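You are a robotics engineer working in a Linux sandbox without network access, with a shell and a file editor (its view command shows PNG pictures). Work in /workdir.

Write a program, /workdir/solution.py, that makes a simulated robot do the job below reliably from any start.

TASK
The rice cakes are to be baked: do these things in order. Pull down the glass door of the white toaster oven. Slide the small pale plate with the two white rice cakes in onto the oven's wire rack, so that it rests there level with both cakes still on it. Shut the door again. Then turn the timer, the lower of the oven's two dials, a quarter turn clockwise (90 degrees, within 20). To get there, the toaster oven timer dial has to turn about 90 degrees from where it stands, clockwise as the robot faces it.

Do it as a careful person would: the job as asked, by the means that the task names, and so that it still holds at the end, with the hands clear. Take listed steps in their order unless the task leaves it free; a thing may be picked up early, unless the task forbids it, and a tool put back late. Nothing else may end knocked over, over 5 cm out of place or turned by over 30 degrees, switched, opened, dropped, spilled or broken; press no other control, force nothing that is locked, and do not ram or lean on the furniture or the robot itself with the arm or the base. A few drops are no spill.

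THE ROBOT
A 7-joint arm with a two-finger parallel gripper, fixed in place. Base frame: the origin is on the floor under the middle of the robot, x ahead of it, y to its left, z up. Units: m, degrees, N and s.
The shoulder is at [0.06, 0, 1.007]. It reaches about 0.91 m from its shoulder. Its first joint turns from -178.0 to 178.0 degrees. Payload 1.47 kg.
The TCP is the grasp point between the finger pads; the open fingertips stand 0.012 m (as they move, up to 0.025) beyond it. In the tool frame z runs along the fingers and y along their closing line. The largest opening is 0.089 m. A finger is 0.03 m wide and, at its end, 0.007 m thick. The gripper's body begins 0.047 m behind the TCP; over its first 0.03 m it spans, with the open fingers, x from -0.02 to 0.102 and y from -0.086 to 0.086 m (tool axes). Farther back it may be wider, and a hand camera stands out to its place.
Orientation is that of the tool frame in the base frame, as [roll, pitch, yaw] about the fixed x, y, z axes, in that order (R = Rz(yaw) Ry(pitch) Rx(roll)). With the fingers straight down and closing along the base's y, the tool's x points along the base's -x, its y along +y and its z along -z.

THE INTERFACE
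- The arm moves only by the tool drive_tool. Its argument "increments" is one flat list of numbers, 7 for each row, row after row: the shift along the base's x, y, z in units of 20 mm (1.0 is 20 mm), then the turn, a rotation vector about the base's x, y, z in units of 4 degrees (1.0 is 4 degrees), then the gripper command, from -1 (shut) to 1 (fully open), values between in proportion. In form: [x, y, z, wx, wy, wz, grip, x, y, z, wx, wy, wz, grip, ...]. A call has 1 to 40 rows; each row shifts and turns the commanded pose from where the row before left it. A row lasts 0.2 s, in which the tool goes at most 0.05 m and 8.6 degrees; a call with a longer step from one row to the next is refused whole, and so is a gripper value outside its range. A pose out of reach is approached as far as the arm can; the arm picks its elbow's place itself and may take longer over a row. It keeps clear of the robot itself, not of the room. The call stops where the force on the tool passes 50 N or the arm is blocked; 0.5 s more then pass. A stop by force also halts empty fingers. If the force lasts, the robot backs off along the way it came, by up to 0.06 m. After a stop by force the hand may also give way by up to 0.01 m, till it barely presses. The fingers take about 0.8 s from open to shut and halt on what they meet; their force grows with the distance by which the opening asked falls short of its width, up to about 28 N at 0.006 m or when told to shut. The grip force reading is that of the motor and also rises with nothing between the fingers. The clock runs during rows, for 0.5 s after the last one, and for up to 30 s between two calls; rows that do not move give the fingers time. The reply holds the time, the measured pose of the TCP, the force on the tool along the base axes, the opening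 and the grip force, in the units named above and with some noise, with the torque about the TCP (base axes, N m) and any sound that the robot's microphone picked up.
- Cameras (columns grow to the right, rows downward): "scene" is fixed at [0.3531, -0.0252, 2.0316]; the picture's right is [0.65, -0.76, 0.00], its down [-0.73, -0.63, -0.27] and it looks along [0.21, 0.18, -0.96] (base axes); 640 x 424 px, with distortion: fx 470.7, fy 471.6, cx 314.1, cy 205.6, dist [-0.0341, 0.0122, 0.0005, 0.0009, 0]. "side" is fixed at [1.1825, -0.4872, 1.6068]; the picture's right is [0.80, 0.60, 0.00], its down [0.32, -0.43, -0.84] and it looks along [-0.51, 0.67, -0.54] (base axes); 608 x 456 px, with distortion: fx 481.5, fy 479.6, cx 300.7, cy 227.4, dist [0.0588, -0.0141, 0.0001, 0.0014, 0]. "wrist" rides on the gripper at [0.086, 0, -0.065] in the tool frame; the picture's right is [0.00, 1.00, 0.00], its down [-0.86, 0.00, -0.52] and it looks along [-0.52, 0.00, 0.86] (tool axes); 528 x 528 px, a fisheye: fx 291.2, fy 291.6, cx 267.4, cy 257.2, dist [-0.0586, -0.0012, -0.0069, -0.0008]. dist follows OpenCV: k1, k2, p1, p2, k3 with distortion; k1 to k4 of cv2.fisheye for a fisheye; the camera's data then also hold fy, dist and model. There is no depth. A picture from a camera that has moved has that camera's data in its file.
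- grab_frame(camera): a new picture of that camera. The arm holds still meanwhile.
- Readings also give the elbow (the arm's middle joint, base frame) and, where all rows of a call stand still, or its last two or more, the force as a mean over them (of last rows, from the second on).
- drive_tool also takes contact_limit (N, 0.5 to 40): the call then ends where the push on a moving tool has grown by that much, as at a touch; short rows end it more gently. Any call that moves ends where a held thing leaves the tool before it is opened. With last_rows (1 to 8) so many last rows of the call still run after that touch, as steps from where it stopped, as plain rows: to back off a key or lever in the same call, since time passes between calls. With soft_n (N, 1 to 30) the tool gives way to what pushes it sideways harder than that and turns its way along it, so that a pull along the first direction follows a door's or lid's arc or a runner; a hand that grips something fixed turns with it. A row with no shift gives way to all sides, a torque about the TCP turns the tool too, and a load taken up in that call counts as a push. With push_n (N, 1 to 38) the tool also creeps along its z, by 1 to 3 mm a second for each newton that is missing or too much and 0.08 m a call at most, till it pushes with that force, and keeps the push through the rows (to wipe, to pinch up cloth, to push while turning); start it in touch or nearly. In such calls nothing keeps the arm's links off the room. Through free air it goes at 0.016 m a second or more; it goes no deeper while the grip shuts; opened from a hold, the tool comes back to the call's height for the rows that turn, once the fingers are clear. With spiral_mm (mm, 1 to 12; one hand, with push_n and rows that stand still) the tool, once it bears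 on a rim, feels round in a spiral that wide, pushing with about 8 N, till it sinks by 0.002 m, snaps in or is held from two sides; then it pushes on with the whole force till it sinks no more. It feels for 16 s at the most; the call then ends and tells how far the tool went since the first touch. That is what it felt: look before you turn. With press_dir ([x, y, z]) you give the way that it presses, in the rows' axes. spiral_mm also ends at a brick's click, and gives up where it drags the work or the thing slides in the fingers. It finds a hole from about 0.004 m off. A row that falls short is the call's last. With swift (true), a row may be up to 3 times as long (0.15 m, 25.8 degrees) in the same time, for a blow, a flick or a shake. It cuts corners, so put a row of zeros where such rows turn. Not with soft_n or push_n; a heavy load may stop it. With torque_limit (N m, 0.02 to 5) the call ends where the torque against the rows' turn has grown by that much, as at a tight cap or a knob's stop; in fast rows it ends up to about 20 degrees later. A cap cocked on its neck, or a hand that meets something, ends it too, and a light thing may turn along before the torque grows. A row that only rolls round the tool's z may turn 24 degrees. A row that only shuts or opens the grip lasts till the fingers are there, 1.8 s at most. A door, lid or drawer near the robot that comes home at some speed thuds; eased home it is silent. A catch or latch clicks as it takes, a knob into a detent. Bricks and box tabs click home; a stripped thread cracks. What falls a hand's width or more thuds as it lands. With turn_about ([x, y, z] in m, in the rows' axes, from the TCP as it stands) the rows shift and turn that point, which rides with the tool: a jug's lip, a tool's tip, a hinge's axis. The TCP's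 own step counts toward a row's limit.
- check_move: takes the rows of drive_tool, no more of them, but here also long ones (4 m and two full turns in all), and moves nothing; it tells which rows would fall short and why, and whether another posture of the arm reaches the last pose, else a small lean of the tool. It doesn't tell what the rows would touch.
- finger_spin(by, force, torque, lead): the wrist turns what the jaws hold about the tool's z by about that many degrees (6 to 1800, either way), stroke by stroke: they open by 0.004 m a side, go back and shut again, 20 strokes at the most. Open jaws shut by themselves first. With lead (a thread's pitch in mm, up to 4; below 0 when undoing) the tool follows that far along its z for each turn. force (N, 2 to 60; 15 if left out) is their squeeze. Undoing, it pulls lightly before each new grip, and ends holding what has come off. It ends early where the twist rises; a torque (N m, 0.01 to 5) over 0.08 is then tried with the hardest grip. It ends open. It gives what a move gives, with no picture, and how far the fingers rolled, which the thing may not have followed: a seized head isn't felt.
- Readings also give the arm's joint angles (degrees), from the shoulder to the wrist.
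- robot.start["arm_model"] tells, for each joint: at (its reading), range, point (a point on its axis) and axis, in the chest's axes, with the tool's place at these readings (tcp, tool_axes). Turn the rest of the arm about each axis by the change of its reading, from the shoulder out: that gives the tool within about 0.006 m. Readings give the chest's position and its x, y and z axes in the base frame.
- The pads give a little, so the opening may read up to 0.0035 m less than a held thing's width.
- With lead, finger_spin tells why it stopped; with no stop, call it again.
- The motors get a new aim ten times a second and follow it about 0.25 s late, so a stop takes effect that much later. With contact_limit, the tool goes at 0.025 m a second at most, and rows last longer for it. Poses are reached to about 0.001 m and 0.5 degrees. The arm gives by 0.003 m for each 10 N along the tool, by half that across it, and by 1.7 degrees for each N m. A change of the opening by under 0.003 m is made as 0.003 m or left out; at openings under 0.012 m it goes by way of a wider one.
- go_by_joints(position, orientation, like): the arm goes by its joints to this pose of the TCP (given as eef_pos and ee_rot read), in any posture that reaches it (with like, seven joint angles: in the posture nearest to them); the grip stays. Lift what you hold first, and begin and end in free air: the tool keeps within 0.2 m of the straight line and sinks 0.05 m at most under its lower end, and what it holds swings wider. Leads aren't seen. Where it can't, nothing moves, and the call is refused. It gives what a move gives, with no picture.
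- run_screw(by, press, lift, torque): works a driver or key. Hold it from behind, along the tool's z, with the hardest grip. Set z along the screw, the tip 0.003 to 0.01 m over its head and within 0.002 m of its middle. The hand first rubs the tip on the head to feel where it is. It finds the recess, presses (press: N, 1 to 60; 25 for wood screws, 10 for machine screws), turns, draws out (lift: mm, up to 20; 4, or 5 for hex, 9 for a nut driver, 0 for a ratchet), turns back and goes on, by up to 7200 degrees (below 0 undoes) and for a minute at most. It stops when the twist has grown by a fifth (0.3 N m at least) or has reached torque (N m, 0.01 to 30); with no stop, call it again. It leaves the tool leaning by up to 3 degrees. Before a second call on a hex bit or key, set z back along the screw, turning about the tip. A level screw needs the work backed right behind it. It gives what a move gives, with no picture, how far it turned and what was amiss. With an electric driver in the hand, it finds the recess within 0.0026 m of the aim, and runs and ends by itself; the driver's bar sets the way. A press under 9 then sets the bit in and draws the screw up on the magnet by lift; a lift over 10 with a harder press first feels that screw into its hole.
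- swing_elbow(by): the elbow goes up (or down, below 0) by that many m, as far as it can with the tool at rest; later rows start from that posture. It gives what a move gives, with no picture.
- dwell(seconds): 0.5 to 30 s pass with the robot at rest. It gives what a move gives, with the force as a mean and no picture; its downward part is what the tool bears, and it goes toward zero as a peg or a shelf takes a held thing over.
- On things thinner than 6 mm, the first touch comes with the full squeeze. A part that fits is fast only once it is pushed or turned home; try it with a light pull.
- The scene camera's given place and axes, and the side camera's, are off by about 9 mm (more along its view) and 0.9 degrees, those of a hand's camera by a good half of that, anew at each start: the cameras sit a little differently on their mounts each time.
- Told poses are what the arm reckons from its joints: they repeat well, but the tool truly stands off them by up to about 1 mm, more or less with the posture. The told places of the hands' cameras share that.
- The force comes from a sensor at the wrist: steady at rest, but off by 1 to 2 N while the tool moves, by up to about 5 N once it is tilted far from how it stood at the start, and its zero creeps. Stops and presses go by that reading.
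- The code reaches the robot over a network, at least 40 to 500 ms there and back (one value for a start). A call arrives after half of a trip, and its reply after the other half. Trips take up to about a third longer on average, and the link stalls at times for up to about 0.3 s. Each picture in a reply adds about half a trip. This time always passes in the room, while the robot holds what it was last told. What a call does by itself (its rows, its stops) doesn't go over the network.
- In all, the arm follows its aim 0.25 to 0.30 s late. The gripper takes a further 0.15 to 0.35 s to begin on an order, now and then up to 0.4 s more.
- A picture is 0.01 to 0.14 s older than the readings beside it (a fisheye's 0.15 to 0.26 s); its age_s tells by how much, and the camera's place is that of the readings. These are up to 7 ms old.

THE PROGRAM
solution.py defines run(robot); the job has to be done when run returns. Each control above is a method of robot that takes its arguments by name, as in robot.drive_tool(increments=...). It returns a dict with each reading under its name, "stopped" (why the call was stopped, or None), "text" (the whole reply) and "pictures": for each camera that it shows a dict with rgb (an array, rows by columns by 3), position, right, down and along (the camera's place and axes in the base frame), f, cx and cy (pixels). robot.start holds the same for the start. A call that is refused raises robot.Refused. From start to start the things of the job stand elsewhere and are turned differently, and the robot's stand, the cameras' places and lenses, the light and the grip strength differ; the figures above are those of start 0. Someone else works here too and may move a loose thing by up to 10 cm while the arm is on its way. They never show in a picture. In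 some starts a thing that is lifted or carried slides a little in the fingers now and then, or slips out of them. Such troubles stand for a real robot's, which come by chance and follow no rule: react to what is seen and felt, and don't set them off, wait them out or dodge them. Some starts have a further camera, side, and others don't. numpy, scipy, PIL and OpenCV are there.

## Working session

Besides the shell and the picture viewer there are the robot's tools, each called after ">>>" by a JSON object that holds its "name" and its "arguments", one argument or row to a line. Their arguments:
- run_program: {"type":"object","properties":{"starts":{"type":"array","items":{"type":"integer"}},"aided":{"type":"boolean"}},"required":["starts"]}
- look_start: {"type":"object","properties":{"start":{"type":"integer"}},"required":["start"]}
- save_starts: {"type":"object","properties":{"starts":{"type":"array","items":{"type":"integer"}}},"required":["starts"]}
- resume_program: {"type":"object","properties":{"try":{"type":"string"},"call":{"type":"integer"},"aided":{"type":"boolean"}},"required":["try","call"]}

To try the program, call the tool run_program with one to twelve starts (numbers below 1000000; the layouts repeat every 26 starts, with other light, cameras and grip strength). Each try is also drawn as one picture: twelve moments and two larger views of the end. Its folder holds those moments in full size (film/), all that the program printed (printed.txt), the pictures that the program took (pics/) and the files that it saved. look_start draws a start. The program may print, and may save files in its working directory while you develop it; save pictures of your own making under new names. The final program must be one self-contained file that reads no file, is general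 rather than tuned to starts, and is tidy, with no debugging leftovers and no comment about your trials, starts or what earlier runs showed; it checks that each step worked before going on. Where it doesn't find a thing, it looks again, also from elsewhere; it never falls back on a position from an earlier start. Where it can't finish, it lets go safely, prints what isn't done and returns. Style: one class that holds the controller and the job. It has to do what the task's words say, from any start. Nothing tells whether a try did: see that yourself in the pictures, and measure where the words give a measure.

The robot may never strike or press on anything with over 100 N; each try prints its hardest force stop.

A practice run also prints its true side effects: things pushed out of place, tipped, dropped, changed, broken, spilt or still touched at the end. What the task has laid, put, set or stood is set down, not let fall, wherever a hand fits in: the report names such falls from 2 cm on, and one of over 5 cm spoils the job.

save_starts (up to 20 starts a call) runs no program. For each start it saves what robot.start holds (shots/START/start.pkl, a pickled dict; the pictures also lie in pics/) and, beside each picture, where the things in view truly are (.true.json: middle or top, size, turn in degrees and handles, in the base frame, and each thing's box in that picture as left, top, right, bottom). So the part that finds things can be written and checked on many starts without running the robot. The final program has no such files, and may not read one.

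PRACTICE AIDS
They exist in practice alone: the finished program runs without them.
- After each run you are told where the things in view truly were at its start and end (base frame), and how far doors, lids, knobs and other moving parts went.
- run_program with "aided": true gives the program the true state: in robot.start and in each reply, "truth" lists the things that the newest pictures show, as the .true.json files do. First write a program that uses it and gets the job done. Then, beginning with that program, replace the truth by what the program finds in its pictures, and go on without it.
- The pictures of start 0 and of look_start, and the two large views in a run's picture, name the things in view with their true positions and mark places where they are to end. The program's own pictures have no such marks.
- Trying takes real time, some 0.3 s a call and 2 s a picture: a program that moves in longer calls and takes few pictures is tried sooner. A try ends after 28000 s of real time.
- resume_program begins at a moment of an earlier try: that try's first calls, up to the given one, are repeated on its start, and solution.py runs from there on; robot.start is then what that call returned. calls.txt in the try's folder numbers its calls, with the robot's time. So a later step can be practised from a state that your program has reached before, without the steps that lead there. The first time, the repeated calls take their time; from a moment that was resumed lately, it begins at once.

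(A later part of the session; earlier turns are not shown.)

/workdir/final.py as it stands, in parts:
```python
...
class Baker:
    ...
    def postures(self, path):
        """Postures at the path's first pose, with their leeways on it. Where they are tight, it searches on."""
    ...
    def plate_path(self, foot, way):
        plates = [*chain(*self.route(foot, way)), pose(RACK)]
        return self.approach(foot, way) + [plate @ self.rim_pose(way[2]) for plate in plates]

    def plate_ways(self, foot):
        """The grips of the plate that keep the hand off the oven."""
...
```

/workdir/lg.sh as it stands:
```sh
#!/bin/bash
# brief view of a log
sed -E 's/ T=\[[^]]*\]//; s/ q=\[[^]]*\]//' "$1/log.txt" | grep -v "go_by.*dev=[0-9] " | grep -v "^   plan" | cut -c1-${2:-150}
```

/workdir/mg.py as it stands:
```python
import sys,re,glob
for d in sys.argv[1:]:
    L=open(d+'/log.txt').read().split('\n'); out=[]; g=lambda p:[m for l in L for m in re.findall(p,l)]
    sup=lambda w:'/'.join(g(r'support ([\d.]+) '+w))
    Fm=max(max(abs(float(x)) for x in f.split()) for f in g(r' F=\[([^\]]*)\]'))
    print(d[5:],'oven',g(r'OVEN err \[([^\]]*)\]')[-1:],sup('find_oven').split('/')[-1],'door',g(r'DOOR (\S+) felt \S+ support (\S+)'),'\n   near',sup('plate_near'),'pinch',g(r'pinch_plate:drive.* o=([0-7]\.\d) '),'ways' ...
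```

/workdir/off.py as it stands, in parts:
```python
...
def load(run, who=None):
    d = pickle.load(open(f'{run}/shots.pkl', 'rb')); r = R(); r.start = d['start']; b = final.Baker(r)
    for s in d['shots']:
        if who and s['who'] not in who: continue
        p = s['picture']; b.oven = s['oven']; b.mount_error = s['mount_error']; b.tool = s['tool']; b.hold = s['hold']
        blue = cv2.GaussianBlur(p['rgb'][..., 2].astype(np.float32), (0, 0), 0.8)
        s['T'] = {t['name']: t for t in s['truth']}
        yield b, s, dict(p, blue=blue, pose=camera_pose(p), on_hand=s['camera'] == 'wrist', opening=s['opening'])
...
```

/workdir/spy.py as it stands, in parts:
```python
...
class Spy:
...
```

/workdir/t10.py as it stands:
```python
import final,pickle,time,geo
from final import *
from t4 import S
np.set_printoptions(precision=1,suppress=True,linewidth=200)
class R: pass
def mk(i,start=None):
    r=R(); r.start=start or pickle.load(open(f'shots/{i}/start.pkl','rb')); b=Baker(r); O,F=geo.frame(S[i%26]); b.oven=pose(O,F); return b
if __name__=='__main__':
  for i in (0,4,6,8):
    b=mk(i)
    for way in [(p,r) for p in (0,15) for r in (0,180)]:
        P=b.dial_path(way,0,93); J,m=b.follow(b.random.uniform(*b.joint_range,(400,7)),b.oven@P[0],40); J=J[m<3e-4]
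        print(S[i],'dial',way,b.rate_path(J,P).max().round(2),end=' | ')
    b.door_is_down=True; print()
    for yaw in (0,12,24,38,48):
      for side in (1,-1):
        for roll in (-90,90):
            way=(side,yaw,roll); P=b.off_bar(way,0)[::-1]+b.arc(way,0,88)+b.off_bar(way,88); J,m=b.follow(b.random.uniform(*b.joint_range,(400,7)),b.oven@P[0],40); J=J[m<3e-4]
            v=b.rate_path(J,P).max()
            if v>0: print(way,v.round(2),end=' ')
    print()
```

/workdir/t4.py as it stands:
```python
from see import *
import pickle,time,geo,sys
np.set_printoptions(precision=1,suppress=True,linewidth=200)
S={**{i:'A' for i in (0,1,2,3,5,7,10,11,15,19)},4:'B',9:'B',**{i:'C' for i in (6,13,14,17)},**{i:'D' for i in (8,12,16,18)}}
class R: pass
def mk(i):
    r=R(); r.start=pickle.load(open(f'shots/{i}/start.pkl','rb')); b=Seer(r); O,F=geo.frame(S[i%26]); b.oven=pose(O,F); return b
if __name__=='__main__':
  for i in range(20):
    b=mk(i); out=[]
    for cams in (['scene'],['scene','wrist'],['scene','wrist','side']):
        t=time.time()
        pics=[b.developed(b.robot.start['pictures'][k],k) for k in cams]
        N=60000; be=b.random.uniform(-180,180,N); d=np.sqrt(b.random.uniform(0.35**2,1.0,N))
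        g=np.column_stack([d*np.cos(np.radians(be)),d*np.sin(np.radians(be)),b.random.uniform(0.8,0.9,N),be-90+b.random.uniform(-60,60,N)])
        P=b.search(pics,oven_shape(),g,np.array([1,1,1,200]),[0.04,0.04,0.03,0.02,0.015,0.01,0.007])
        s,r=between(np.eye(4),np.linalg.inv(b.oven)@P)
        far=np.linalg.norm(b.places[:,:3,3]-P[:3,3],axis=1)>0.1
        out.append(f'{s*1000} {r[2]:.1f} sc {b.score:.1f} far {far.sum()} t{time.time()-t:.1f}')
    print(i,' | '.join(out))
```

```bash
cd /workdir; python3 mg.py runs/025_*
```

```text
025_start10 oven ['-1.2  0.8 -0.3'] 0.98 door [('88.2', '1.0'), ('0.3', '1.0')] 
   near 1.0/0.98/1.0/0.95/0.9/0.87/0.94/0.97/0.77/0.78/0.89/0.9/0.84/0.84 pinch ['6.1', '4.0', '3.2', '6.1', '4.4', '3.2'] ways ['0,0,90', '-13,0,90', '-26,0,90', '0,0,90', '-13,0,90', '-26,0,90'] 
   hold 0.95/0.9/0.98 slip ['29.8', '2.0', '2.4'] tilts ['19', '1', '1'] rack 0.68 ['[-43.8 124.5 125. ] tilt 0'] timer ['1.6', '93.1'] 1.0/1.0 Fmax 6.7 refused 0 fails 1
025_start11 oven ['-0.  -0.3 -0.2'] 0.96 door [('86.8', '0.8'), ('-0.4', '1.0')] 
   near 1.0/1.0/1.0/0.97/1.0 pinch ['6.3', '3.6'] ways ['0,0,90', '-13,0,90'] 
   hold 0.87/0.96 slip ['6.2', '7.9'] tilts ['4', '1'] rack 0.68 ['[-46.7 120.2 125. ] tilt 0'] timer ['-0.4', '90.7'] 1.0/1.0 Fmax 3.9 refused 0 fails 0
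025_start12 oven [' 0.1 -0.1  0.2'] 0.97 door [('87.8', '1.0'), ('-0.6', '0.78')] 
   near 1.0/1.0/1.0/1.0/1.0 pinch ['5.5', '3.2'] ways ['0,0,90', '13,0,90'] 
   hold 0.89/0.98 slip ['5.2', '4.3'] tilts ['0', '1'] rack 0.75 ['[-43.8 114.6 125. ] tilt 0'] timer ['0.9', '91.9'] 1.0/1.0 Fmax 12.9 refused 0 fails 0
025_start14 oven [' 0.1 -0.5  0.9'] 0.95 door [('87.9', '1.0'), ('0.8', '0.73')] 
   near 1.0/1.0/0.9/1.0/0.94 pinch ['6.3', '3.6'] ways ['0,0,90', '13,0,90'] 
   hold 0.77/1.0 slip ['7.8', '16.0'] tilts ['5', '5'] rack 0.74 ['[-48.1 123.  125. ] tilt 0'] timer ['0.9', '91.4'] 1.0/1.0 Fmax 11.8 refused 0 fails 0
025_start15 oven ['-1.1 -0.2 -0.5'] 0.98 door [('88.1', '1.0'), ('-0.2', '1.0')] 
   near 1.0/1.0/0.98/1.0/1.0 pinch ['6.0', '3.6'] ways ['0,0,90', '-13,0,90'] 
   hold 0.76/0.93 slip ['6.6', '7.8'] tilts ['5', '1'] rack 0.71 ['[-38.2 117.4 125. ] tilt 0'] timer ['-0.6', '90.2'] 1.0/1.0 Fmax 7.7 refused 0 fails 0
025_start17 oven ['-0.1 -1.1 -0.9'] 0.99 door [('87.6', '1.0'), ('0.8', '1.0')] 
   near 1.0/1.0/0.98 pinch ['3.2'] ways ['0,0,90'] 
   hold 0.88/0.98 slip ['3.3', '3.3'] tilts ['2', '1'] rack 0.72 ['[-38.9 116.7 125. ] tilt 0'] timer ['0.5', '91.9'] 1.0/1.0 Fmax 4.0 refused 0 fails 0
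025_start18 oven [' 0.4 -0.7 -0.3'] 0.98 door [('87.7', '1.0'), ('-0.6', '1.0')] 
   near 1.0/1.0/1.0/1.0/1.0 pinch ['6.3', '3.3'] ways ['0,0,90', '-13,0,90'] 
   hold 0.83/0.91 slip ['3.3', '10.2'] tilts ['3', '3'] rack 0.79 ['[-37.5 119.5 125. ] tilt 0'] timer ['-0.1', '90.8'] 1.0/1.0 Fmax 9.6 refused 0 fails 0
025_start19 oven ['-1.2  0.3 -0.3'] 0.97 door [('88.7', '0.94'), ('0.1', '1.0')] 
   near 1.0/1.0/0.84 pinch ['2.8'] ways ['0,0,90'] 
   hold 0.75/0.98 slip ['1.8', '4.3'] tilts ['0', '1'] rack 0.71 ['[-44.5 122.3 125. ] tilt 0'] timer ['0.2', '91.3'] 1.0/1.0 Fmax 9.2 refused 0 fails 0
```

```bash
cd /workdir; ./lg.sh runs/025_start10 150 | awk '/put the plate/{c++} c>=1 && c<4' | grep -v "search\|fit \|let_go\|reach_plate:drive" | tail -60
```

```text
==  put the plate on the rack
   WAY 90
63 find_plate:grab_ wrist TRUE door 88.0 plate [401.6  48.1  12. ] tilt 0 dial 0.0
   WAY (0, 0, 90)
71 reach_plate:grab_ wrist TRUE door 88.0 plate [401.6  48.1  12. ] tilt 0 dial 0.0
74 reach_plate:grab_ wrist TRUE door 88.0 plate [401.6  48.1  12. ] tilt 0 dial 0.0
75 pinch_plate:drive t=95.8 L=[404.6 -68.2  53.6] F=[-0.2  1.3  1.2] o=20.4 
76 pinch_plate:drive t=98.0 L=[404.3 -36.1  29.5] F=[-0.1  1.2  1.1] o=20.4 
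77 pinch_plate:drive t=99.2 L=[404.3 -36.4  30.4] F=[-0.8  0.5  2.9] o=6.1 
   WAY (-13, 0, 90)
88 reach_plate:grab_ wrist TRUE door 88.0 plate [402.3  48.8  12. ] tilt 0 dial 0.0
91 reach_plate:grab_ wrist TRUE door 88.0 plate [402.3  48.8  12. ] tilt 0 dial 0.0
92 pinch_plate:drive t=121.8 L=[378.2 -63.8  53.7] F=[0.1 1.4 1. ] o=19.9 
93 pinch_plate:drive t=124.0 L=[386.  -32.6  29.3] F=[-0.   1.6  1.1] o=19.9 
94 pinch_plate:drive t=125.2 L=[385.8 -32.3  31. ] F=[1.9 3.  3.5] o=4.0 
   WAY (-26, 0, 90)
108 reach_plate:grab_ wrist TRUE door 88.0 plate [400.9  48.8  12. ] tilt 0 dial 0.0
111 reach_plate:grab_ wrist TRUE door 88.0 plate [400.9  48.8  12. ] tilt 0 dial 0.0
112 pinch_plate:drive t=152.3 L=[353.4 -54.8  53.9] F=[0.3 1.9 0.8] o=19.9 
113 pinch_plate:drive t=154.6 L=[367.5 -25.7  30. ] F=[-0.   1.7  1.5] o=19.9 
114 pinch_plate:drive t=156.0 L=[367.3 -25.1  29.5] F=[-0.2  2.7  1.7] o=3.2 
115 carry_in:drive t=159.8 L=[375.5 -28.9 149.3] F=[ 0.3  1.8 -2.7] o=6.3 
117 check_hold:grab_ wrist TRUE door 88.0 plate [408.7  45.3 107. ] tilt 19 dial 0.0
   SLIP 29.8
118 put_back:drive t=164.4 L=[376.1 -29.   44.8] F=[ 0.1  1.3 -1.1] o=3.6 
119 put_back:drive t=166.4 L=[369.7 -26.7  33.6] F=[3.1 1.  4.6] o=2.7 
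==  put the plate on the rack False
==  put the plate on the rack
   WAY 90
127 find_plate:grab_ wrist TRUE door 88.0 plate [408.   54.4  12. ] tilt 0 dial 0.0
   WAY (0, 0, 90)
133 reach_plate:grab_ wrist TRUE door 88.0 plate [408.   54.4  12. ] tilt 0 dial 0.0
136 reach_plate:grab_ wrist TRUE door 88.0 plate [408.   54.4  12. ] tilt 0 dial 0.0
137 pinch_plate:drive t=190.7 L=[409.2 -60.4  52.9] F=[-0.1  1.1  1.3] o=19.9 
138 pinch_plate:drive t=193.0 L=[409.5 -28.6  29.1] F=[-0.   0.7  0.7] o=19.9 
139 pinch_plate:drive t=194.4 L=[409.6 -28.7  30.5] F=[-0.8  1.1  3.5] o=6.1 
   WAY (-13, 0, 90)
147 reach_plate:grab_ wrist TRUE door 88.0 plate [407.3  55.2  12. ] tilt 0 dial 0.0
150 reach_plate:grab_ wrist TRUE door 88.0 plate [407.3  55.2  12. ] tilt 0 dial 0.0
151 pinch_plate:drive t=212.2 L=[383.5 -56.6  54. ] F=[-0.1  1.6  1. ] o=19.9 
152 pinch_plate:drive t=214.5 L=[391.2 -25.9  29.4] F=[-0.2  0.8  1.3] o=19.9 
153 pinch_plate:drive t=216.3 L=[391.3 -23.9  31.4] F=[1.1 3.8 3.4] o=4.4 
   WAY (-26, 0, 90)
161 reach_plate:grab_ wrist TRUE door 88.0 plate [407.3  56.6  12. ] tilt 0 dial 0.0
164 reach_plate:grab_ wrist TRUE door 88.0 plate [407.3  56.6  12. ] tilt 0 dial 0.0
165 pinch_plate:drive t=234.3 L=[358.7 -47.5  53.7] F=[0.3 1.8 0.9] o=19.9 
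166 pinch_plate:drive t=236.5 L=[373.  -18.2  30.1] F=[-0.4  1.6  2. ] o=19.9 
167 pinch_plate:drive t=237.9 L=[372.8 -17.9  29.3] F=[-0.5  2.3  1.9] o=3.2 
168 carry_in:drive t=241.8 L=[381.3 -21.6 149. ] F=[ 0.1  2.1 -2.8] o=3.2 
170 check_hold:grab_ wrist TRUE door 88.0 plate [416.5  53.  134. ] tilt 1 dial 0.0
   SLIP 2.0
171 carry_in:drive t=252.0 L=[  51.  -207.2  150.8] F=[ 0.1  1.6 -2.1] o=3.2 
172 carry_in:drive t=254.8 L=[ -40.9 -166.9  151.2] F=[ 0.2  1.3 -2.1] o=3.2 
174 check_hold:grab_ wrist TRUE door 88.0 plate [-43.1 -79.9 134. ] tilt 1 dial 0.0
   SLIP 2.4
175 carry_in:drive t=265.1 L=[-41.9  22.8 152.1] F=[-0.1  0.2 -1.9] o=3.2 
176 carry_in:drive t=266.1 L=[-42.3  33.2 152.4] F=[-0.1  1.2 -1.3] o=3.6 
177 carry_in:drive t=269.0 L=[-42.1  32.8 144.9] F=[-0.   1.7  0.6] o=2.7 stopped in row 12: the force on the tool changed by as much as was asked; th
182 check_rack:grab_ wrist TRUE door 88.0 plate [-43.8 124.5 125. ] tilt 0 dial 0.0
```

```bash
cd /workdir; for d in runs/02[345]_*; do echo -n "${d#runs/} "; grep -o "[a-z_]*:grab_ [a-z]* TRUE.*plate \[[^]]*\]" $d/log.txt | sed -E 's/:grab_.*plate/ /' | awk '{k=$0; sub(/^[a-z_]* */,"",k); if(k!=p){printf "%s | ", $0}; p=k}' | tr -s ' ' | cut -c1-170; echo; done | grep -v '^$'; cat t19.py | head -40
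```

```text
023_start3 spot_oven [293.4 82.7 12. ] | check_hold [301.9 79.9 132. ] | check_hold [-42.4 -83.4 117. ] | check_rack [-44.5 111. 125. ] | 
023_start4 spot_oven [299. 140. 12.] | reach_plate [299. 141. 12.] | check_hold [311. 143. 129.] | check_hold [-41. -76. 134.] | check_rack [-44. 127. 125.] | 
023_start5 spot_oven [398.1 61.5 12. ] | reach_plate [398.8 62.2 12. ] | reach_plate [398.1 61.5 12. ] | check_hold [408. 58.7 133. ] | check_hold [-39.6 -76.4 135. ] | check_rack [
023_start6 spot_oven [290.6 95.5 12. ] | check_hold [299.1 92.6 133. ] | check_hold [-41. -79.2 110. ] | check_rack [-43.8 117.4 125. ] | 
023_start7 spot_oven [396.7 64.3 12. ] | check_hold [402.3 61.5 130. ] | check_hold [-41. -76.4 135. ] | check_rack [-41.7 119.5 125. ] | 
023_start9 spot_oven [298. 125. 12.] | check_hold [311. 122. 132.] | check_hold [-37. -80. 135.] | check_rack [-38. 115. 125.] | 
024_start0 spot_oven [362. 145.7 12. ] | check_hold [371.9 142.8 133. ] | check_hold [-41. -80.6 136. ] | check_rack [-42.4 116. 125. ] | 
024_start1 spot_oven [400.9 132.2 12. ] | reach_plate [401.6 132.9 12. ] | reach_plate [400.9 133.6 12. ] | check_hold [412.2 129.4 133. ] | check_hold [-38.9 -84.1 136. ] | check_r
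024_start13 spot_oven [394.6 130.1 12. ] | reach_plate [393.9 130.8 12. ] | reach_plate [394.6 131.5 12. ] | check_hold [403.8 129.4 133. ] | check_hold [-46. -72.8 125. ] | check_ra
024_start16 spot_oven [304.8 135.1 12. ] | reach_plate [305.5 135.8 12. ] | check_hold [311.8 132.2 133. ] | check_hold [-42.4 -80.6 137. ] | check_rack [-46.7 116. 125. ] | 
024_start2 spot_oven [333.8 100.4 12. ] | check_hold [344.4 96.9 132. ] | check_hold [-43.1 -82.7 136. ] | check_rack [-43.8 116. 125. ] | 
024_start8 spot_oven [446.2 82.7 12. ] | reach_plate [444.8 82.7 12. ] | check_hold [454.7 79.9 132. ] | check_hold [-40.3 -78.5 104. ] | check_rack [-43.1 126.6 125. ] | 
025_start10 spot_oven [401.6 48.1 12. ] | reach_plate [402.3 48.8 12. ] | reach_plate [400.9 48.8 12. ] | check_hold [408.7 45.3 107. ] | find_plate [408. 54.4 12. ] | reach_plate [4
025_start11 spot_oven [424.3 69.3 12. ] | reach_plate [425. 70. 12.] | check_hold [432. 71.4 129. ] | check_hold [-41.7 -77.1 134. ] | check_rack [-46.7 120.2 125. ] | 
025_start12 spot_oven [355.7 74.2 12. ] | reach_plate [356.4 73.5 12. ] | check_hold [366.3 72.1 133. ] | check_hold [-43.8 -77.8 134. ] | check_rack [-43.8 114.6 125. ] | 
025_start14 spot_oven [394.6 135.8 12. ] | check_hold [408. 133.6 131. ] | check_hold [-50.9 -76.4 129. ] | check_rack [-48.1 123. 125. ] | 
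025_start15 spot_oven [331.6 135.1 12. ] | check_hold [337.3 135.1 131. ] | check_hold [-39.6 -79.2 136. ] | check_rack [-38.2 117.4 125. ] | 
025_start17 spot_oven [352.8 77.1 12. ] | check_hold [360.6 73.5 133. ] | check_hold [-37.5 -84.1 136. ] | check_rack [-38.9 116.7 125. ] | 
025_start18 spot_oven [440.5 81.3 12. ] | reach_plate [441.2 82. 12. ] | check_hold [447.6 79.9 133. ] | check_hold [-41. -76.4 129. ] | check_rack [-37.5 119.5 125. ] | 
025_start19 spot_oven [306.2 71.4 12. ] | check_hold [316.1 68.6 134. ] | check_hold [-43.1 -79.9 136. ] | check_rack [-44.5 122.3 125. ] | 
from t10 import *
from multiprocessing import Pool
def job(a):
    i,c=a; b=mk(i); b.door=b.door_goal=88; foot=np.array(c); out=[]; t=time.time()
    for w in b.plate_ways(foot):
        if w[2]==-90 and foot[2]==0: continue
        P=b.plate_path(foot,w); P=P+[shifted(P[-1],(0,-0.14,0.09))]
        J,L=b.postures(P)
        out.append(f"{w[0]}/{w[1] if foot[2]==0 else w[2]}:{L.max() if len(J) else 0:.1f}")
    return f'{S[i]} {c} '+' '.join(out)+f' {(time.time()-t)/len(out):.1f}s'
if __name__=='__main__':
    with Pool(2) as p:
        for r in p.imap(job,[(6,(0.29,0.1,0)),(6,(0.35,0.08,0)),(6,(0.4,0.135,0)),(6,(0.48,0.15,0)),(0,(0.424,0.07,0)),(0,(0.4,0.135,0)),(0,(0.36,0.145,0)),(8,(0.446,0.082,0)),(8,(0.36,0.2,0))]): print(r,flush=True)
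```

```bash
cd /workdir; cat t10.py | head -30; cat > body.py <<'EOF'


class Stale(Logged):
    lied = False
    def find_plate(s):
        foot = super().find_plate()
        if s.lied: return foot
        s.lied = True
        g = np.random.default_rng(int(foot[0] * 1e6))
        while True:
            a = g.uniform(0, 2 * np.pi); f = foot + 0.1 * np.array([np.cos(a), np.sin(a), 0])
            if 0.29 < f[0] < 0.46 and 0.04 < f[1] < 0.17: break
            if g.random() < 0.002: f = foot + 0.06 * np.array([np.cos(a), np.sin(a), 0]); break
        print('STALE', foot * 1000, f * 1000); s.plate = f
        return f
def run(robot):
    spy = Spy(robot); b = Stale(spy); spy.b = b
    try: b.run()
    finally: pickle.dump(dict(shots=spy.shots, start=spy.start), open('shots.pkl', 'wb'))
EOF
cat final.py spy.py body.py > solution.py
cat > t20.py <<'EOF'
from t10 import *
from multiprocessing import Pool
def job(a):
    i,c=a; b=mk(i); b.door=b.door_goal=88; foot=np.array(c); best=(0,None)
    for w in b.plate_ways(foot):
        if w[2]==-90: continue
        J,L=b.postures(b.plate_path(foot,w))
        if len(J) and L.max()>best[0]: best=(L.max(),w)
        if best[0]>0.5: break
    return best
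if __name__=='__main__':
    U=(0.29,0.35,0.41,0.47,0.53); N=(0.24,0.19,0.14,0.09,0.04,0.0)
    with Pool(2) as p:
        for i in (0,8,6,4):
            R=p.map(job,[(i,(u,n,0)) for n in N for u in U],chunksize=1)
            print('start',i,'u',U)
            for k,n in enumerate(N): print('  n',n,' '.join(f"{r[0]:.1f}/{r[1][0] if r[1] else '--':>3}" for r in R[k*5:k*5+5]),flush=True)
EOF
export OMP_NUM_THREADS=1; timeout 560 python3 t20.py
```

```text
import final,pickle,time,geo
from final import *
from t4 import S
np.set_printoptions(precision=1,suppress=True,linewidth=200)
class R: pass
def mk(i,start=None):
    r=R(); r.start=start or pickle.load(open(f'shots/{i}/start.pkl','rb')); b=Baker(r); O,F=geo.frame(S[i%26]); b.oven=pose(O,F); return b
if __name__=='__main__':
  for i in (0,4,6,8):
    b=mk(i)
    for way in [(p,r) for p in (0,15) for r in (0,180)]:
        P=b.dial_path(way,0,93); J,m=b.follow(b.random.uniform(*b.joint_range,(400,7)),b.oven@P[0],40); J=J[m<3e-4]
        print(S[i],'dial',way,b.rate_path(J,P).max().round(2),end=' | ')
    b.door_is_down=True; print()
    for yaw in (0,12,24,38,48):
      for side in (1,-1):
        for roll in (-90,90):
            way=(side,yaw,roll); P=b.off_bar(way,0)[::-1]+b.arc(way,0,88)+b.off_bar(way,88); J,m=b.follow(b.random.uniform(*b.joint_range,(400,7)),b.oven@P[0],40); J=J[m<3e-4]
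            v=b.rate_path(J,P).max()
            if v>0: print(way,v.round(2),end=' ')
    print()
start 0 u (0.29, 0.35, 0.41, 0.47, 0.53)
  n 0.24 0.0/ -- 0.0/ -- 0.0/ -- 0.0/ -- 0.0/ --
  n 0.19 0.9/  0 0.8/-13 0.3/-26 0.0/ -- 0.0/ --
  n 0.14 1.0/  0 1.0/  0 1.0/-13 0.6/-39 0.0/ --
  n 0.09 1.0/  0 1.0/  0 1.0/  0 0.5/-13 0.6/-39
  n 0.04 1.0/  0 1.0/  0 1.0/  0 1.0/-13 1.0/-26
  n 0.0 1.0/  0 1.0/  0 1.0/  0 1.0/  0 1.0/-13
start 8 u (0.29, 0.35, 0.41, 0.47, 0.53)
  n 0.24 0.0/ -- 0.0/ -- 0.0/ -- 0.0/ -- 0.0/ --
  n 0.19 0.7/  0 0.7/-13 0.0/ -- 0.0/ -- 0.0/ --
  n 0.14 1.0/  0 1.0/  0 1.0/-13 0.0/ -- 0.0/ --
  n 0.09 1.0/  0 1.0/  0 1.0/  0 1.0/-13 0.5/-39
  n 0.04 1.0/  0 1.0/  0 1.0/  0 1.0/  0 1.0/-13
  n 0.0 1.0/  0 1.0/  0 1.0/  0 1.0/  0 0.6/  0
start 6 u (0.29, 0.35, 0.41, 0.47, 0.53)
  n 0.24 0.0/ -- 0.5/  0 0.5/-13 0.0/ -- 0.0/ --
  n 0.19 0.7/ 13 0.7/  0 0.7/  0 0.7/-13 0.5/-26
  n 0.14 0.7/ 13 0.7/  0 0.7/  0 0.7/  0 0.7/-13
  n 0.09 0.7/  0 0.7/  0 0.7/  0 0.7/  0 0.7/  0
  n 0.04 0.7/  0 0.7/  0 0.7/  0 0.7/  0 0.7/  0
  n 0.0 0.7/  0 0.7/  0 0.7/  0 0.7/  0 0.7/  0
start 4 u (0.29, 0.35, 0.41, 0.47, 0.53)
  n 0.24 0.7/ 13 0.6/  0 1.0/  0 1.0/  0 1.0/-13
  n 0.19 0.5/  0 1.0/  0 1.0/  0 1.0/  0 1.0/  0
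  n 0.14 1.0/  0 1.0/  0 1.0/  0 1.0/  0 1.0/  0
  n 0.09 1.0/  0 1.0/  0 1.0/  0 1.0/  0 1.0/  0
  n 0.04 1.0/  0 1.0/  0 1.0/  0 1.0/  0 1.0/  0
  n 0.0 1.0/  0 1.0/  0 1.0/  0 1.0/  0 1.0/  0
```

>>> {"name": "run_program", "arguments": {
  "starts": [29,30,34,39],
  "aided": true
}}

```text
start 29: the program ran to its end; ended at 248 s after 149 calls; force stops 0; side effects: none; picture: runs/026_start29/film.png
truly, at the start (base frame, m): toaster oven door middle [0.564, 0.336, 0.988], turned to -0.0 degrees (shut 0.0, open 88.0); small plate middle [0.858, 0.16, 0.862], turned -157.0 degrees; toaster oven timer dial middle [0.703, 0.178, 0.94], turned to 0.0 degrees (shut 0.0, open 270.0); bottle cap middle [0.403, 0.545, 1.045], turned -45.0 degrees; toaster oven temperature dial middle [0.703, 0.178, 1.035], turned to 0.0 degrees (shut 0.0, open 270.0)
truly, at the end (base frame, m): toaster oven door middle [0.564, 0.336, 0.988], turned to -0.0 degrees (shut 0.0, open 88.0); small plate middle [0.645, 0.422, 0.975], turned -156.0 degrees; toaster oven timer dial middle [0.703, 0.178, 0.94], turned to 90.6 degrees (shut 0.0, open 270.0); toaster oven temperature dial middle [0.703, 0.178, 1.035], turned to 0.0 degrees (shut 0.0, open 270.0); hard rice cake middle [0.626, 0.414, 0.975], turned -156.0 degrees; hard rice cake middle [0.668, 0.433, 0.975], turned -156.0 degrees; seasoning drawer middle [0.849, 0.256, 0.718], slid to 0.0 (shut 0.0, open 0.328)
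truly, parts that move: toaster oven door turns from 0 (shut) to 88 (open) degrees: -0 at the start, -0 to 88 on the way, -0 at the end; toaster oven timer dial turns from 0 (shut) to 270 (open) degrees: 0 at the start, 0 to 91 on the way, 90.6 at the end; toaster oven temperature dial turns from 0 (shut) to 270 (open) degrees: 0 at the start, 0 to 0 on the way, 0 at the end; seasoning drawer slides from 0 (shut) to 328 (open) mm: 0 at the start, 0 to 0 on the way, 0 at the end; kitchen timer minute key slides from 0 (shut) to 2 (open) mm: -0 at the start, -0 to -0 on the way, -0 at the end; rice cooker stop button slides from 0 (shut) to 2 (open) mm: -0 at the start, -0 to -0 on the way, -0 at the end; kitchen timer seconds key slides from 0 (shut) to 2 (open) mm: -0 at the start, -0 to -0 on the way, -0 at the end; snack drawer slides from 0 (shut) to 328 (open) mm: 0 at the start, 0 to 0 on the way, 0 at the end
STALE [293.6  83.5   0. ] [363.5 155.    0. ]
The rice cakes are in the oven, the door is shut and the timer is set.

start 30: the program ran to its end; ended at 307 s after 171 calls; force stops 0; side effects: none; picture: runs/026_start30/film.png
truly, at the start (base frame, m): toaster oven door middle [0.388, -0.687, 0.988], turned to -0.0 degrees (shut 0.0, open 88.0); small plate middle [0.051, -0.827, 0.862], turned -71.0 degrees; toaster oven timer dial middle [0.178, -0.673, 0.94], turned to 0.0 degrees (shut 0.0, open 270.0); toaster oven temperature dial middle [0.178, -0.673, 1.035], turned to 0.0 degrees (shut 0.0, open 270.0)
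truly, at the end (base frame, m): toaster oven door middle [0.388, -0.687, 0.988], turned to 0.0 degrees (shut 0.0, open 88.0); small plate middle [0.392, -0.814, 0.975], turned -85.0 degrees; toaster oven timer dial middle [0.178, -0.673, 0.94], turned to 90.2 degrees (shut 0.0, open 270.0); toaster oven temperature dial middle [0.178, -0.673, 1.035], turned to 0.0 degrees (shut 0.0, open 270.0); hard rice cake middle [0.39, -0.79, 0.975], turned -84.0 degrees; hard rice cake middle [0.394, -0.837, 0.975], turned -84.0 degrees; seasoning drawer middle [0.13, -0.831, 0.718], slid to 0.0 (shut 0.0, open 0.328)
truly, parts that move: toaster oven door turns from 0 (shut) to 88 (open) degrees: -0 at the start, -0 to 88 on the way, 0 at the end; toaster oven timer dial turns from 0 (shut) to 270 (open) degrees: 0 at the start, 0 to 90.7 on the way, 90.2 at the end; toaster oven temperature dial turns from 0 (shut) to 270 (open) degrees: 0 at the start, 0 to 0 on the way, 0 at the end; seasoning drawer slides from 0 (shut) to 328 (open) mm: 0 at the start, 0 to 0 on the way, 0 at the end; cloth drawer slides from 0 (shut) to 328 (open) mm: 0 at the start, 0 to 0 on the way, 0 at the end; kitchen timer minute key slides from 0 (shut) to 2 (open) mm: -0 at the start, -0 to -0 on the way, -0 at the end; rice cooker stop button slides from 0 (shut) to 2 (open) mm: -0 at the start, -0 to -0 on the way, -0 at the end; kitchen timer seconds key slides from 0 (shut) to 2 (open) mm: -0 at the start, -0 to -0 on the way, -0 at the end
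STALE [299.1 134.9   0. ] [389.7  92.6   0. ]
The rice cakes are in the oven, the door is shut and the timer is set.

start 34: the program ran to its end; ended at 295 s after 169 calls; force stops 0; side effects: none; picture: runs/026_start34/film.png
truly, at the start (base frame, m): toaster oven door middle [0.548, -0.494, 0.988], turned to -0.0 degrees (shut 0.0, open 88.0); small plate middle [0.264, -0.895, 0.862], turned -57.0 degrees; toaster oven timer dial middle [0.39, -0.632, 0.94], turned to 0.0 degrees (shut 0.0, open 270.0)
truly, at the end (base frame, m): toaster oven door middle [0.548, -0.494, 0.988], turned to -0.0 degrees (shut 0.0, open 88.0); small plate middle [0.637, -0.58, 0.975], turned -43.0 degrees; toaster oven timer dial middle [0.39, -0.632, 0.94], turned to 91.0 degrees (shut 0.0, open 270.0); toaster oven temperature dial middle [0.39, -0.632, 1.035], turned to 0.0 degrees (shut 0.0, open 270.0); hard rice cake middle [0.619, -0.563, 0.975], turned -43.0 degrees; hard rice cake middle [0.653, -0.594, 0.975], turned -43.0 degrees; seasoning drawer middle [0.467, -0.778, 0.718], slid to 0.0 (shut 0.0, open 0.328)
truly, parts that move: toaster oven door turns from 0 (shut) to 88 (open) degrees: -0 at the start, -0 to 88 on the way, -0 at the end; toaster oven timer dial turns from 0 (shut) to 270 (open) degrees: 0 at the start, 0 to 91.4 on the way, 91 at the end; toaster oven temperature dial turns from 0 (shut) to 270 (open) degrees: 0 at the start, 0 to 0 on the way, 0 at the end; seasoning drawer slides from 0 (shut) to 328 (open) mm: 0 at the start, 0 to 0 on the way, 0 at the end; kitchen timer minute key slides from 0 (shut) to 2 (open) mm: -0 at the start, -0 to -0 on the way, -0 at the end; rice cooker stop button slides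 from 0 (shut) to 2 (open) mm: -0 at the start, -0 to -0 on the way, -0 at the end; kitchen timer seconds key slides from 0 (shut) to 2 (open) mm: -0 at the start, -0 to -0 on the way, -0 at the end; kitchen timer start key slides from 0 (shut) to 2 (open) mm: -0 at the start, -0 to -0 on the way, -0 at the end
STALE [445.2  78.7   0. ] [355.6 123.1   0. ]
The rice cakes are in the oven, the door is shut and the timer is set.

start 39: the program ran to its end; ended at 781 s after 620 calls; force stops 0; side effects: none; picture: runs/026_start39/film.png
truly, at the start (base frame, m): toaster oven door middle [0.352, 0.478, 0.988], turned to -0.0 degrees (shut 0.0, open 88.0); small plate middle [0.751, 0.264, 0.862], turned 112.0 degrees; toaster oven timer dial middle [0.491, 0.319, 0.94], turned to 0.0 degrees (shut 0.0, open 270.0); toaster oven temperature dial middle [0.491, 0.319, 1.035], turned to 0.0 degrees (shut 0.0, open 270.0)
truly, at the end (base frame, m): toaster oven door middle [0.27, 0.396, 0.876], turned to 88.0 degrees (shut 0.0, open 88.0); small plate middle [0.751, 0.264, 0.862], turned 112.0 degrees; toaster oven timer dial middle [0.491, 0.319, 0.94], turned to 0.0 degrees (shut 0.0, open 270.0); toaster oven temperature dial middle [0.491, 0.319, 1.035], turned to 0.0 degrees (shut 0.0, open 270.0); hard rice cake middle [0.76, 0.24, 0.862], turned 112.0 degrees; hard rice cake middle [0.743, 0.282, 0.862], turned 112.0 degrees; rice measuring cup middle [0.907, 0.186, 0.883], turned -45.0 degrees; seasoning drawer middle [0.637, 0.397, 0.718], slid to 0.0 (shut 0.0, open 0.328)
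truly, parts that move: toaster oven door turns from 0 (shut) to 88 (open) degrees: -0 at the start, -0 to 88 on the way, 88 at the end; toaster oven timer dial turns from 0 (shut) to 270 (open) degrees: 0 at the start, 0 to 0 on the way, 0 at the end; toaster oven temperature dial turns from 0 (shut) to 270 (open) degrees: 0 at the start, 0 to 0 on the way, 0 at the end; seasoning drawer slides from 0 (shut) to 328 (open) mm: 0 at the start, 0 to 0 on the way, 0 at the end; cloth drawer slides from 0 (shut) to 328 (open) mm: 0 at the start, 0 to 0 on the way, 0 at the end; dish dryer timer turns from 0 (shut) to 180 (open) degrees: 0 at the start, 0 to 0 on the way, 0 at the end; rice cooker stop button slides from 0 (shut) to 2 (open) mm: -0 at the start, -0 to -0 on the way, -0 at the end; rice cooker lid turns from 0 (shut) to 95 (open) degrees: -0 at the start, -0 to -0 on the way, -0 at the end
STALE [399.  128.7   0. ] [301.6 151.4   0. ]
Could not put the plate on the rack: the hand did not get to the plate's rim.
Could not put the plate on the rack: the hand did not get to the plate's rim.
Could not put the plate on the rack: the hand did not get to the plate's rim.
Could not put the plate on the rack: the hand did not get to the plate's rim.
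Could not put the plate on the rack: the hand did not get to the plate's rim.
Could not put the plate on the rack: the hand did not get to the plate's rim.
Not done: put the plate on the rack, shut the door, turn the timer.
```

```bash
cd /workdir; ./lg.sh runs/026_start39 200 | awk '/put the plate/{c++} c>=1 && c<2' | head -60; grep "OVEN err" runs/026_start39/log.txt
```

```text
==  put the plate on the rack
   WAY 90
87 find_plate:grab_ wrist TRUE door 88.0 plate [394.6 130.1  12. ] tilt 0 dial 0.0
   search [399.5 130.9   0. ] [0. 0. 0.] score 0.51
   fit [399.  128.7   0. ] [0. 0. 0.] support 0.82 plate_near
88 reach_plate:drive t=130.4 L=[344.8 -42.2 228.4] F=[-0.6  0.2  0.2] o=20.5 
   WAY (13, 0, 90)
102 reach_plate:grab_ wrist TRUE door 88.0 plate [394.6 130.1  12. ] tilt 0 dial 0.0
   search [396.1 130.6   0. ] [0. 0. 0.] score 0.42
   fit [398.6 127.8   0. ] [0. 0. 0.] support 0.69 plate_near
   WAY (0, 0, 90)
106 reach_plate:grab_ wrist TRUE door 88.0 plate [394.6 130.1  12. ] tilt 0 dial 0.0
   search [396.5 131.5   0. ] [0. 0. 0.] score 0.47
   fit [398.5 128.4   0. ] [0. 0. 0.] support 0.57 plate_near
107 reach_plate:drive t=161.3 L=[398.3  10.5  52.6] F=[-0.3  0.   0.1] o=20.5 
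109 reach_plate:grab_ wrist TRUE door 88.0 plate [394.6 130.1  12. ] tilt 0 dial 0.0
   search [400.2 133.2   0. ] [0. 0. 0.] score 0.3
   fit [397.2 128.    0. ] [0. 0. 0.] support 0.44 plate_near
110 reach_plate:drive t=164.4 L=[398.7   2.7 140.2] F=[-0.1  0.   0.1] o=20.5 
   WAY 0
117 find_plate:grab_ wrist TRUE door 88.0 plate [394.6 130.1  12. ] tilt 0 dial 0.0
   search [397.6 131.8   0. ] [0. 0. 0.] score 0.55
   fit [397.2 130.9   0. ] [0. 0. 0.] support 0.98 plate_near
   WAY (0, 0, 90)
124 reach_plate:grab_ wrist TRUE door 88.0 plate [394.6 130.1  12. ] tilt 0 dial 0.0
   search [397.5 131.3   0. ] [0. 0. 0.] score 0.48
   fit [398.6 128.4   0. ] [0. 0. 0.] support 0.6 plate_near
125 reach_plate:drive t=183.7 L=[398.6  12.8  53.3] F=[-0.4  0.1 -0.1] o=20.5 
127 reach_plate:grab_ wrist TRUE door 88.0 plate [394.6 130.1  12. ] tilt 0 dial 0.0
   search [401.2 132.    0. ] [0. 0. 0.] score 0.31
   fit [398.1 127.6   0. ] [0. 0. 0.] support 0.44 plate_near
128 reach_plate:drive t=186.7 L=[398.2   4.4 139.6] F=[-0.2 -0.1 -0.2] o=20.5 
   WAY 90
133 find_plate:grab_ wrist TRUE door 88.0 plate [394.6 130.1  12. ] tilt 0 dial 0.0
   search [398.9 132.1   0. ] [0. 0. 0.] score 0.48
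   fit [398.3 129.9   0. ] [0. 0. 0.] support 0.83 plate_near
   WAY (0, 0, 90)
138 reach_plate:grab_ wrist TRUE door 88.0 plate [394.6 130.1  12. ] tilt 0 dial 0.0
   search [397.  131.7   0. ] [0. 0. 0.] score 0.48
   fit [398.4 128.3   0. ] [0. 0. 0.] support 0.57 plate_near
139 reach_plate:drive t=201.3 L=[399.5  11.8  53.8] F=[-0.1 -0.2 -0.1] o=20.5 
141 reach_plate:grab_ wrist TRUE door 88.0 plate [394.6 130.1  12. ] tilt 0 dial 0.0
   search [401.1 132.5   0. ] [0. 0. 0.] score 0.3
   fit [397.6 127.7   0. ] [0. 0. 0.] support 0.44 plate_near
142 reach_plate:drive t=204.4 L=[398.8   4.  139.8] F=[-0.2 -0.2 -0.2] o=20.5 
   WAY 90
147 find_plate:grab_ wrist TRUE door 88.0 plate [394.6 130.1  12. ] tilt 0 dial 0.0
   search [399.7 132.9   0. ] [0. 0. 0.] score 0.48
   fit [398.3 130.2   0. ] [0. 0. 0.] support 0.81 plate_near
   WAY (0, 0, 90)
152 reach_plate:grab_ wrist TRUE door 88.0 plate [394.6 130.1  12. ] tilt 0 dial 0.0
   search [398.9 132.    0. ] [0. 0. 0.] score 0.48
   fit [398.5 128.5   0. ] [0. 0. 0.] support 0.62 plate_near
153 reach_plate:drive t=218.3 L=[399.1  12.9  53.7] F=[-0.4 -0.4 -0.1] o=20.5 
155 reach_plate:grab_ wrist TRUE door 88.0 plate [394.6 130.1  12. ] tilt 0 dial 0.0
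   search [401. 133.   0.] [0. 0. 0.] score 0.31
   fit [397.8 128.4   0. ] [0. 0. 0.] support 0.44 plate_near
156 reach_plate:drive t=221.3 L=[399.3   3.6 139.6] F=[ 0.1 -0.2 -0.1] o=20.5 
   WAY 90
161 find_plate:grab_ wrist TRUE door 88.0 plate [394.6 130.1  12. ] tilt 0 dial 0.0
   OVEN err [-0.7 -0.6  0.5] [0.  0.  0.3] mount [ 2.7  2.6 -6. ] [-0.   0.1  0.5]
```

```bash
cd /workdir; cat off.py; python3 - <<'EOF'
import pickle, numpy as np, cv2
D=pickle.load(open('runs/026_start39/shots.pkl','rb'))
P=[s for s in D['shots'] if s['n'] in (87,106,109,117)]
rows=[np.hstack([s['picture']['rgb'] for s in P[:3]]), np.hstack([np.repeat(s['picture']['rgb'][...,2:],3,2) for s in P[:3]])]
cv2.imwrite('v.png', cv2.resize(np.vstack(rows)[...,::-1],None,fx=0.85,fy=0.85,interpolation=cv2.INTER_AREA))
EOF
```

```text
import pickle, glob, final, cv2
from final import *
np.set_printoptions(precision=1, suppress=True, linewidth=200)
class R: pass
def load(run, who=None):
    d = pickle.load(open(f'{run}/shots.pkl', 'rb')); r = R(); r.start = d['start']; b = final.Baker(r)
    for s in d['shots']:
        if who and s['who'] not in who: continue
        p = s['picture']; b.oven = s['oven']; b.mount_error = s['mount_error']; b.tool = s['tool']; b.hold = s['hold']
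        blue = cv2.GaussianBlur(p['rgb'][..., 2].astype(np.float32), (0, 0), 0.8)
        s['T'] = {t['name']: t for t in s['truth']}
        yield b, s, dict(p, blue=blue, pose=camera_pose(p), on_hand=s['camera'] == 'wrist', opening=s['opening'])
def draw(b, pic, outline, place, k=2, im=None):
    im = cv2.resize(pic['rgb'], None, fx=k, fy=k, interpolation=cv2.INTER_CUBIC) if im is None else im
    px, seen = b.pixels(pic, apply(np.linalg.inv(b.camera(pic)) @ b.oven @ place, outline[:, 0]))
    for (x, y), v in zip(px, seen): cv2.circle(im, (int((x + .5) * k), int((y + .5) * k)), 1, (255, 0, 0) if v else (0, 0, 255), -1)
    return im
RUNS = sorted(glob.glob('runs/014_*') + glob.glob('runs/016_*'))
```

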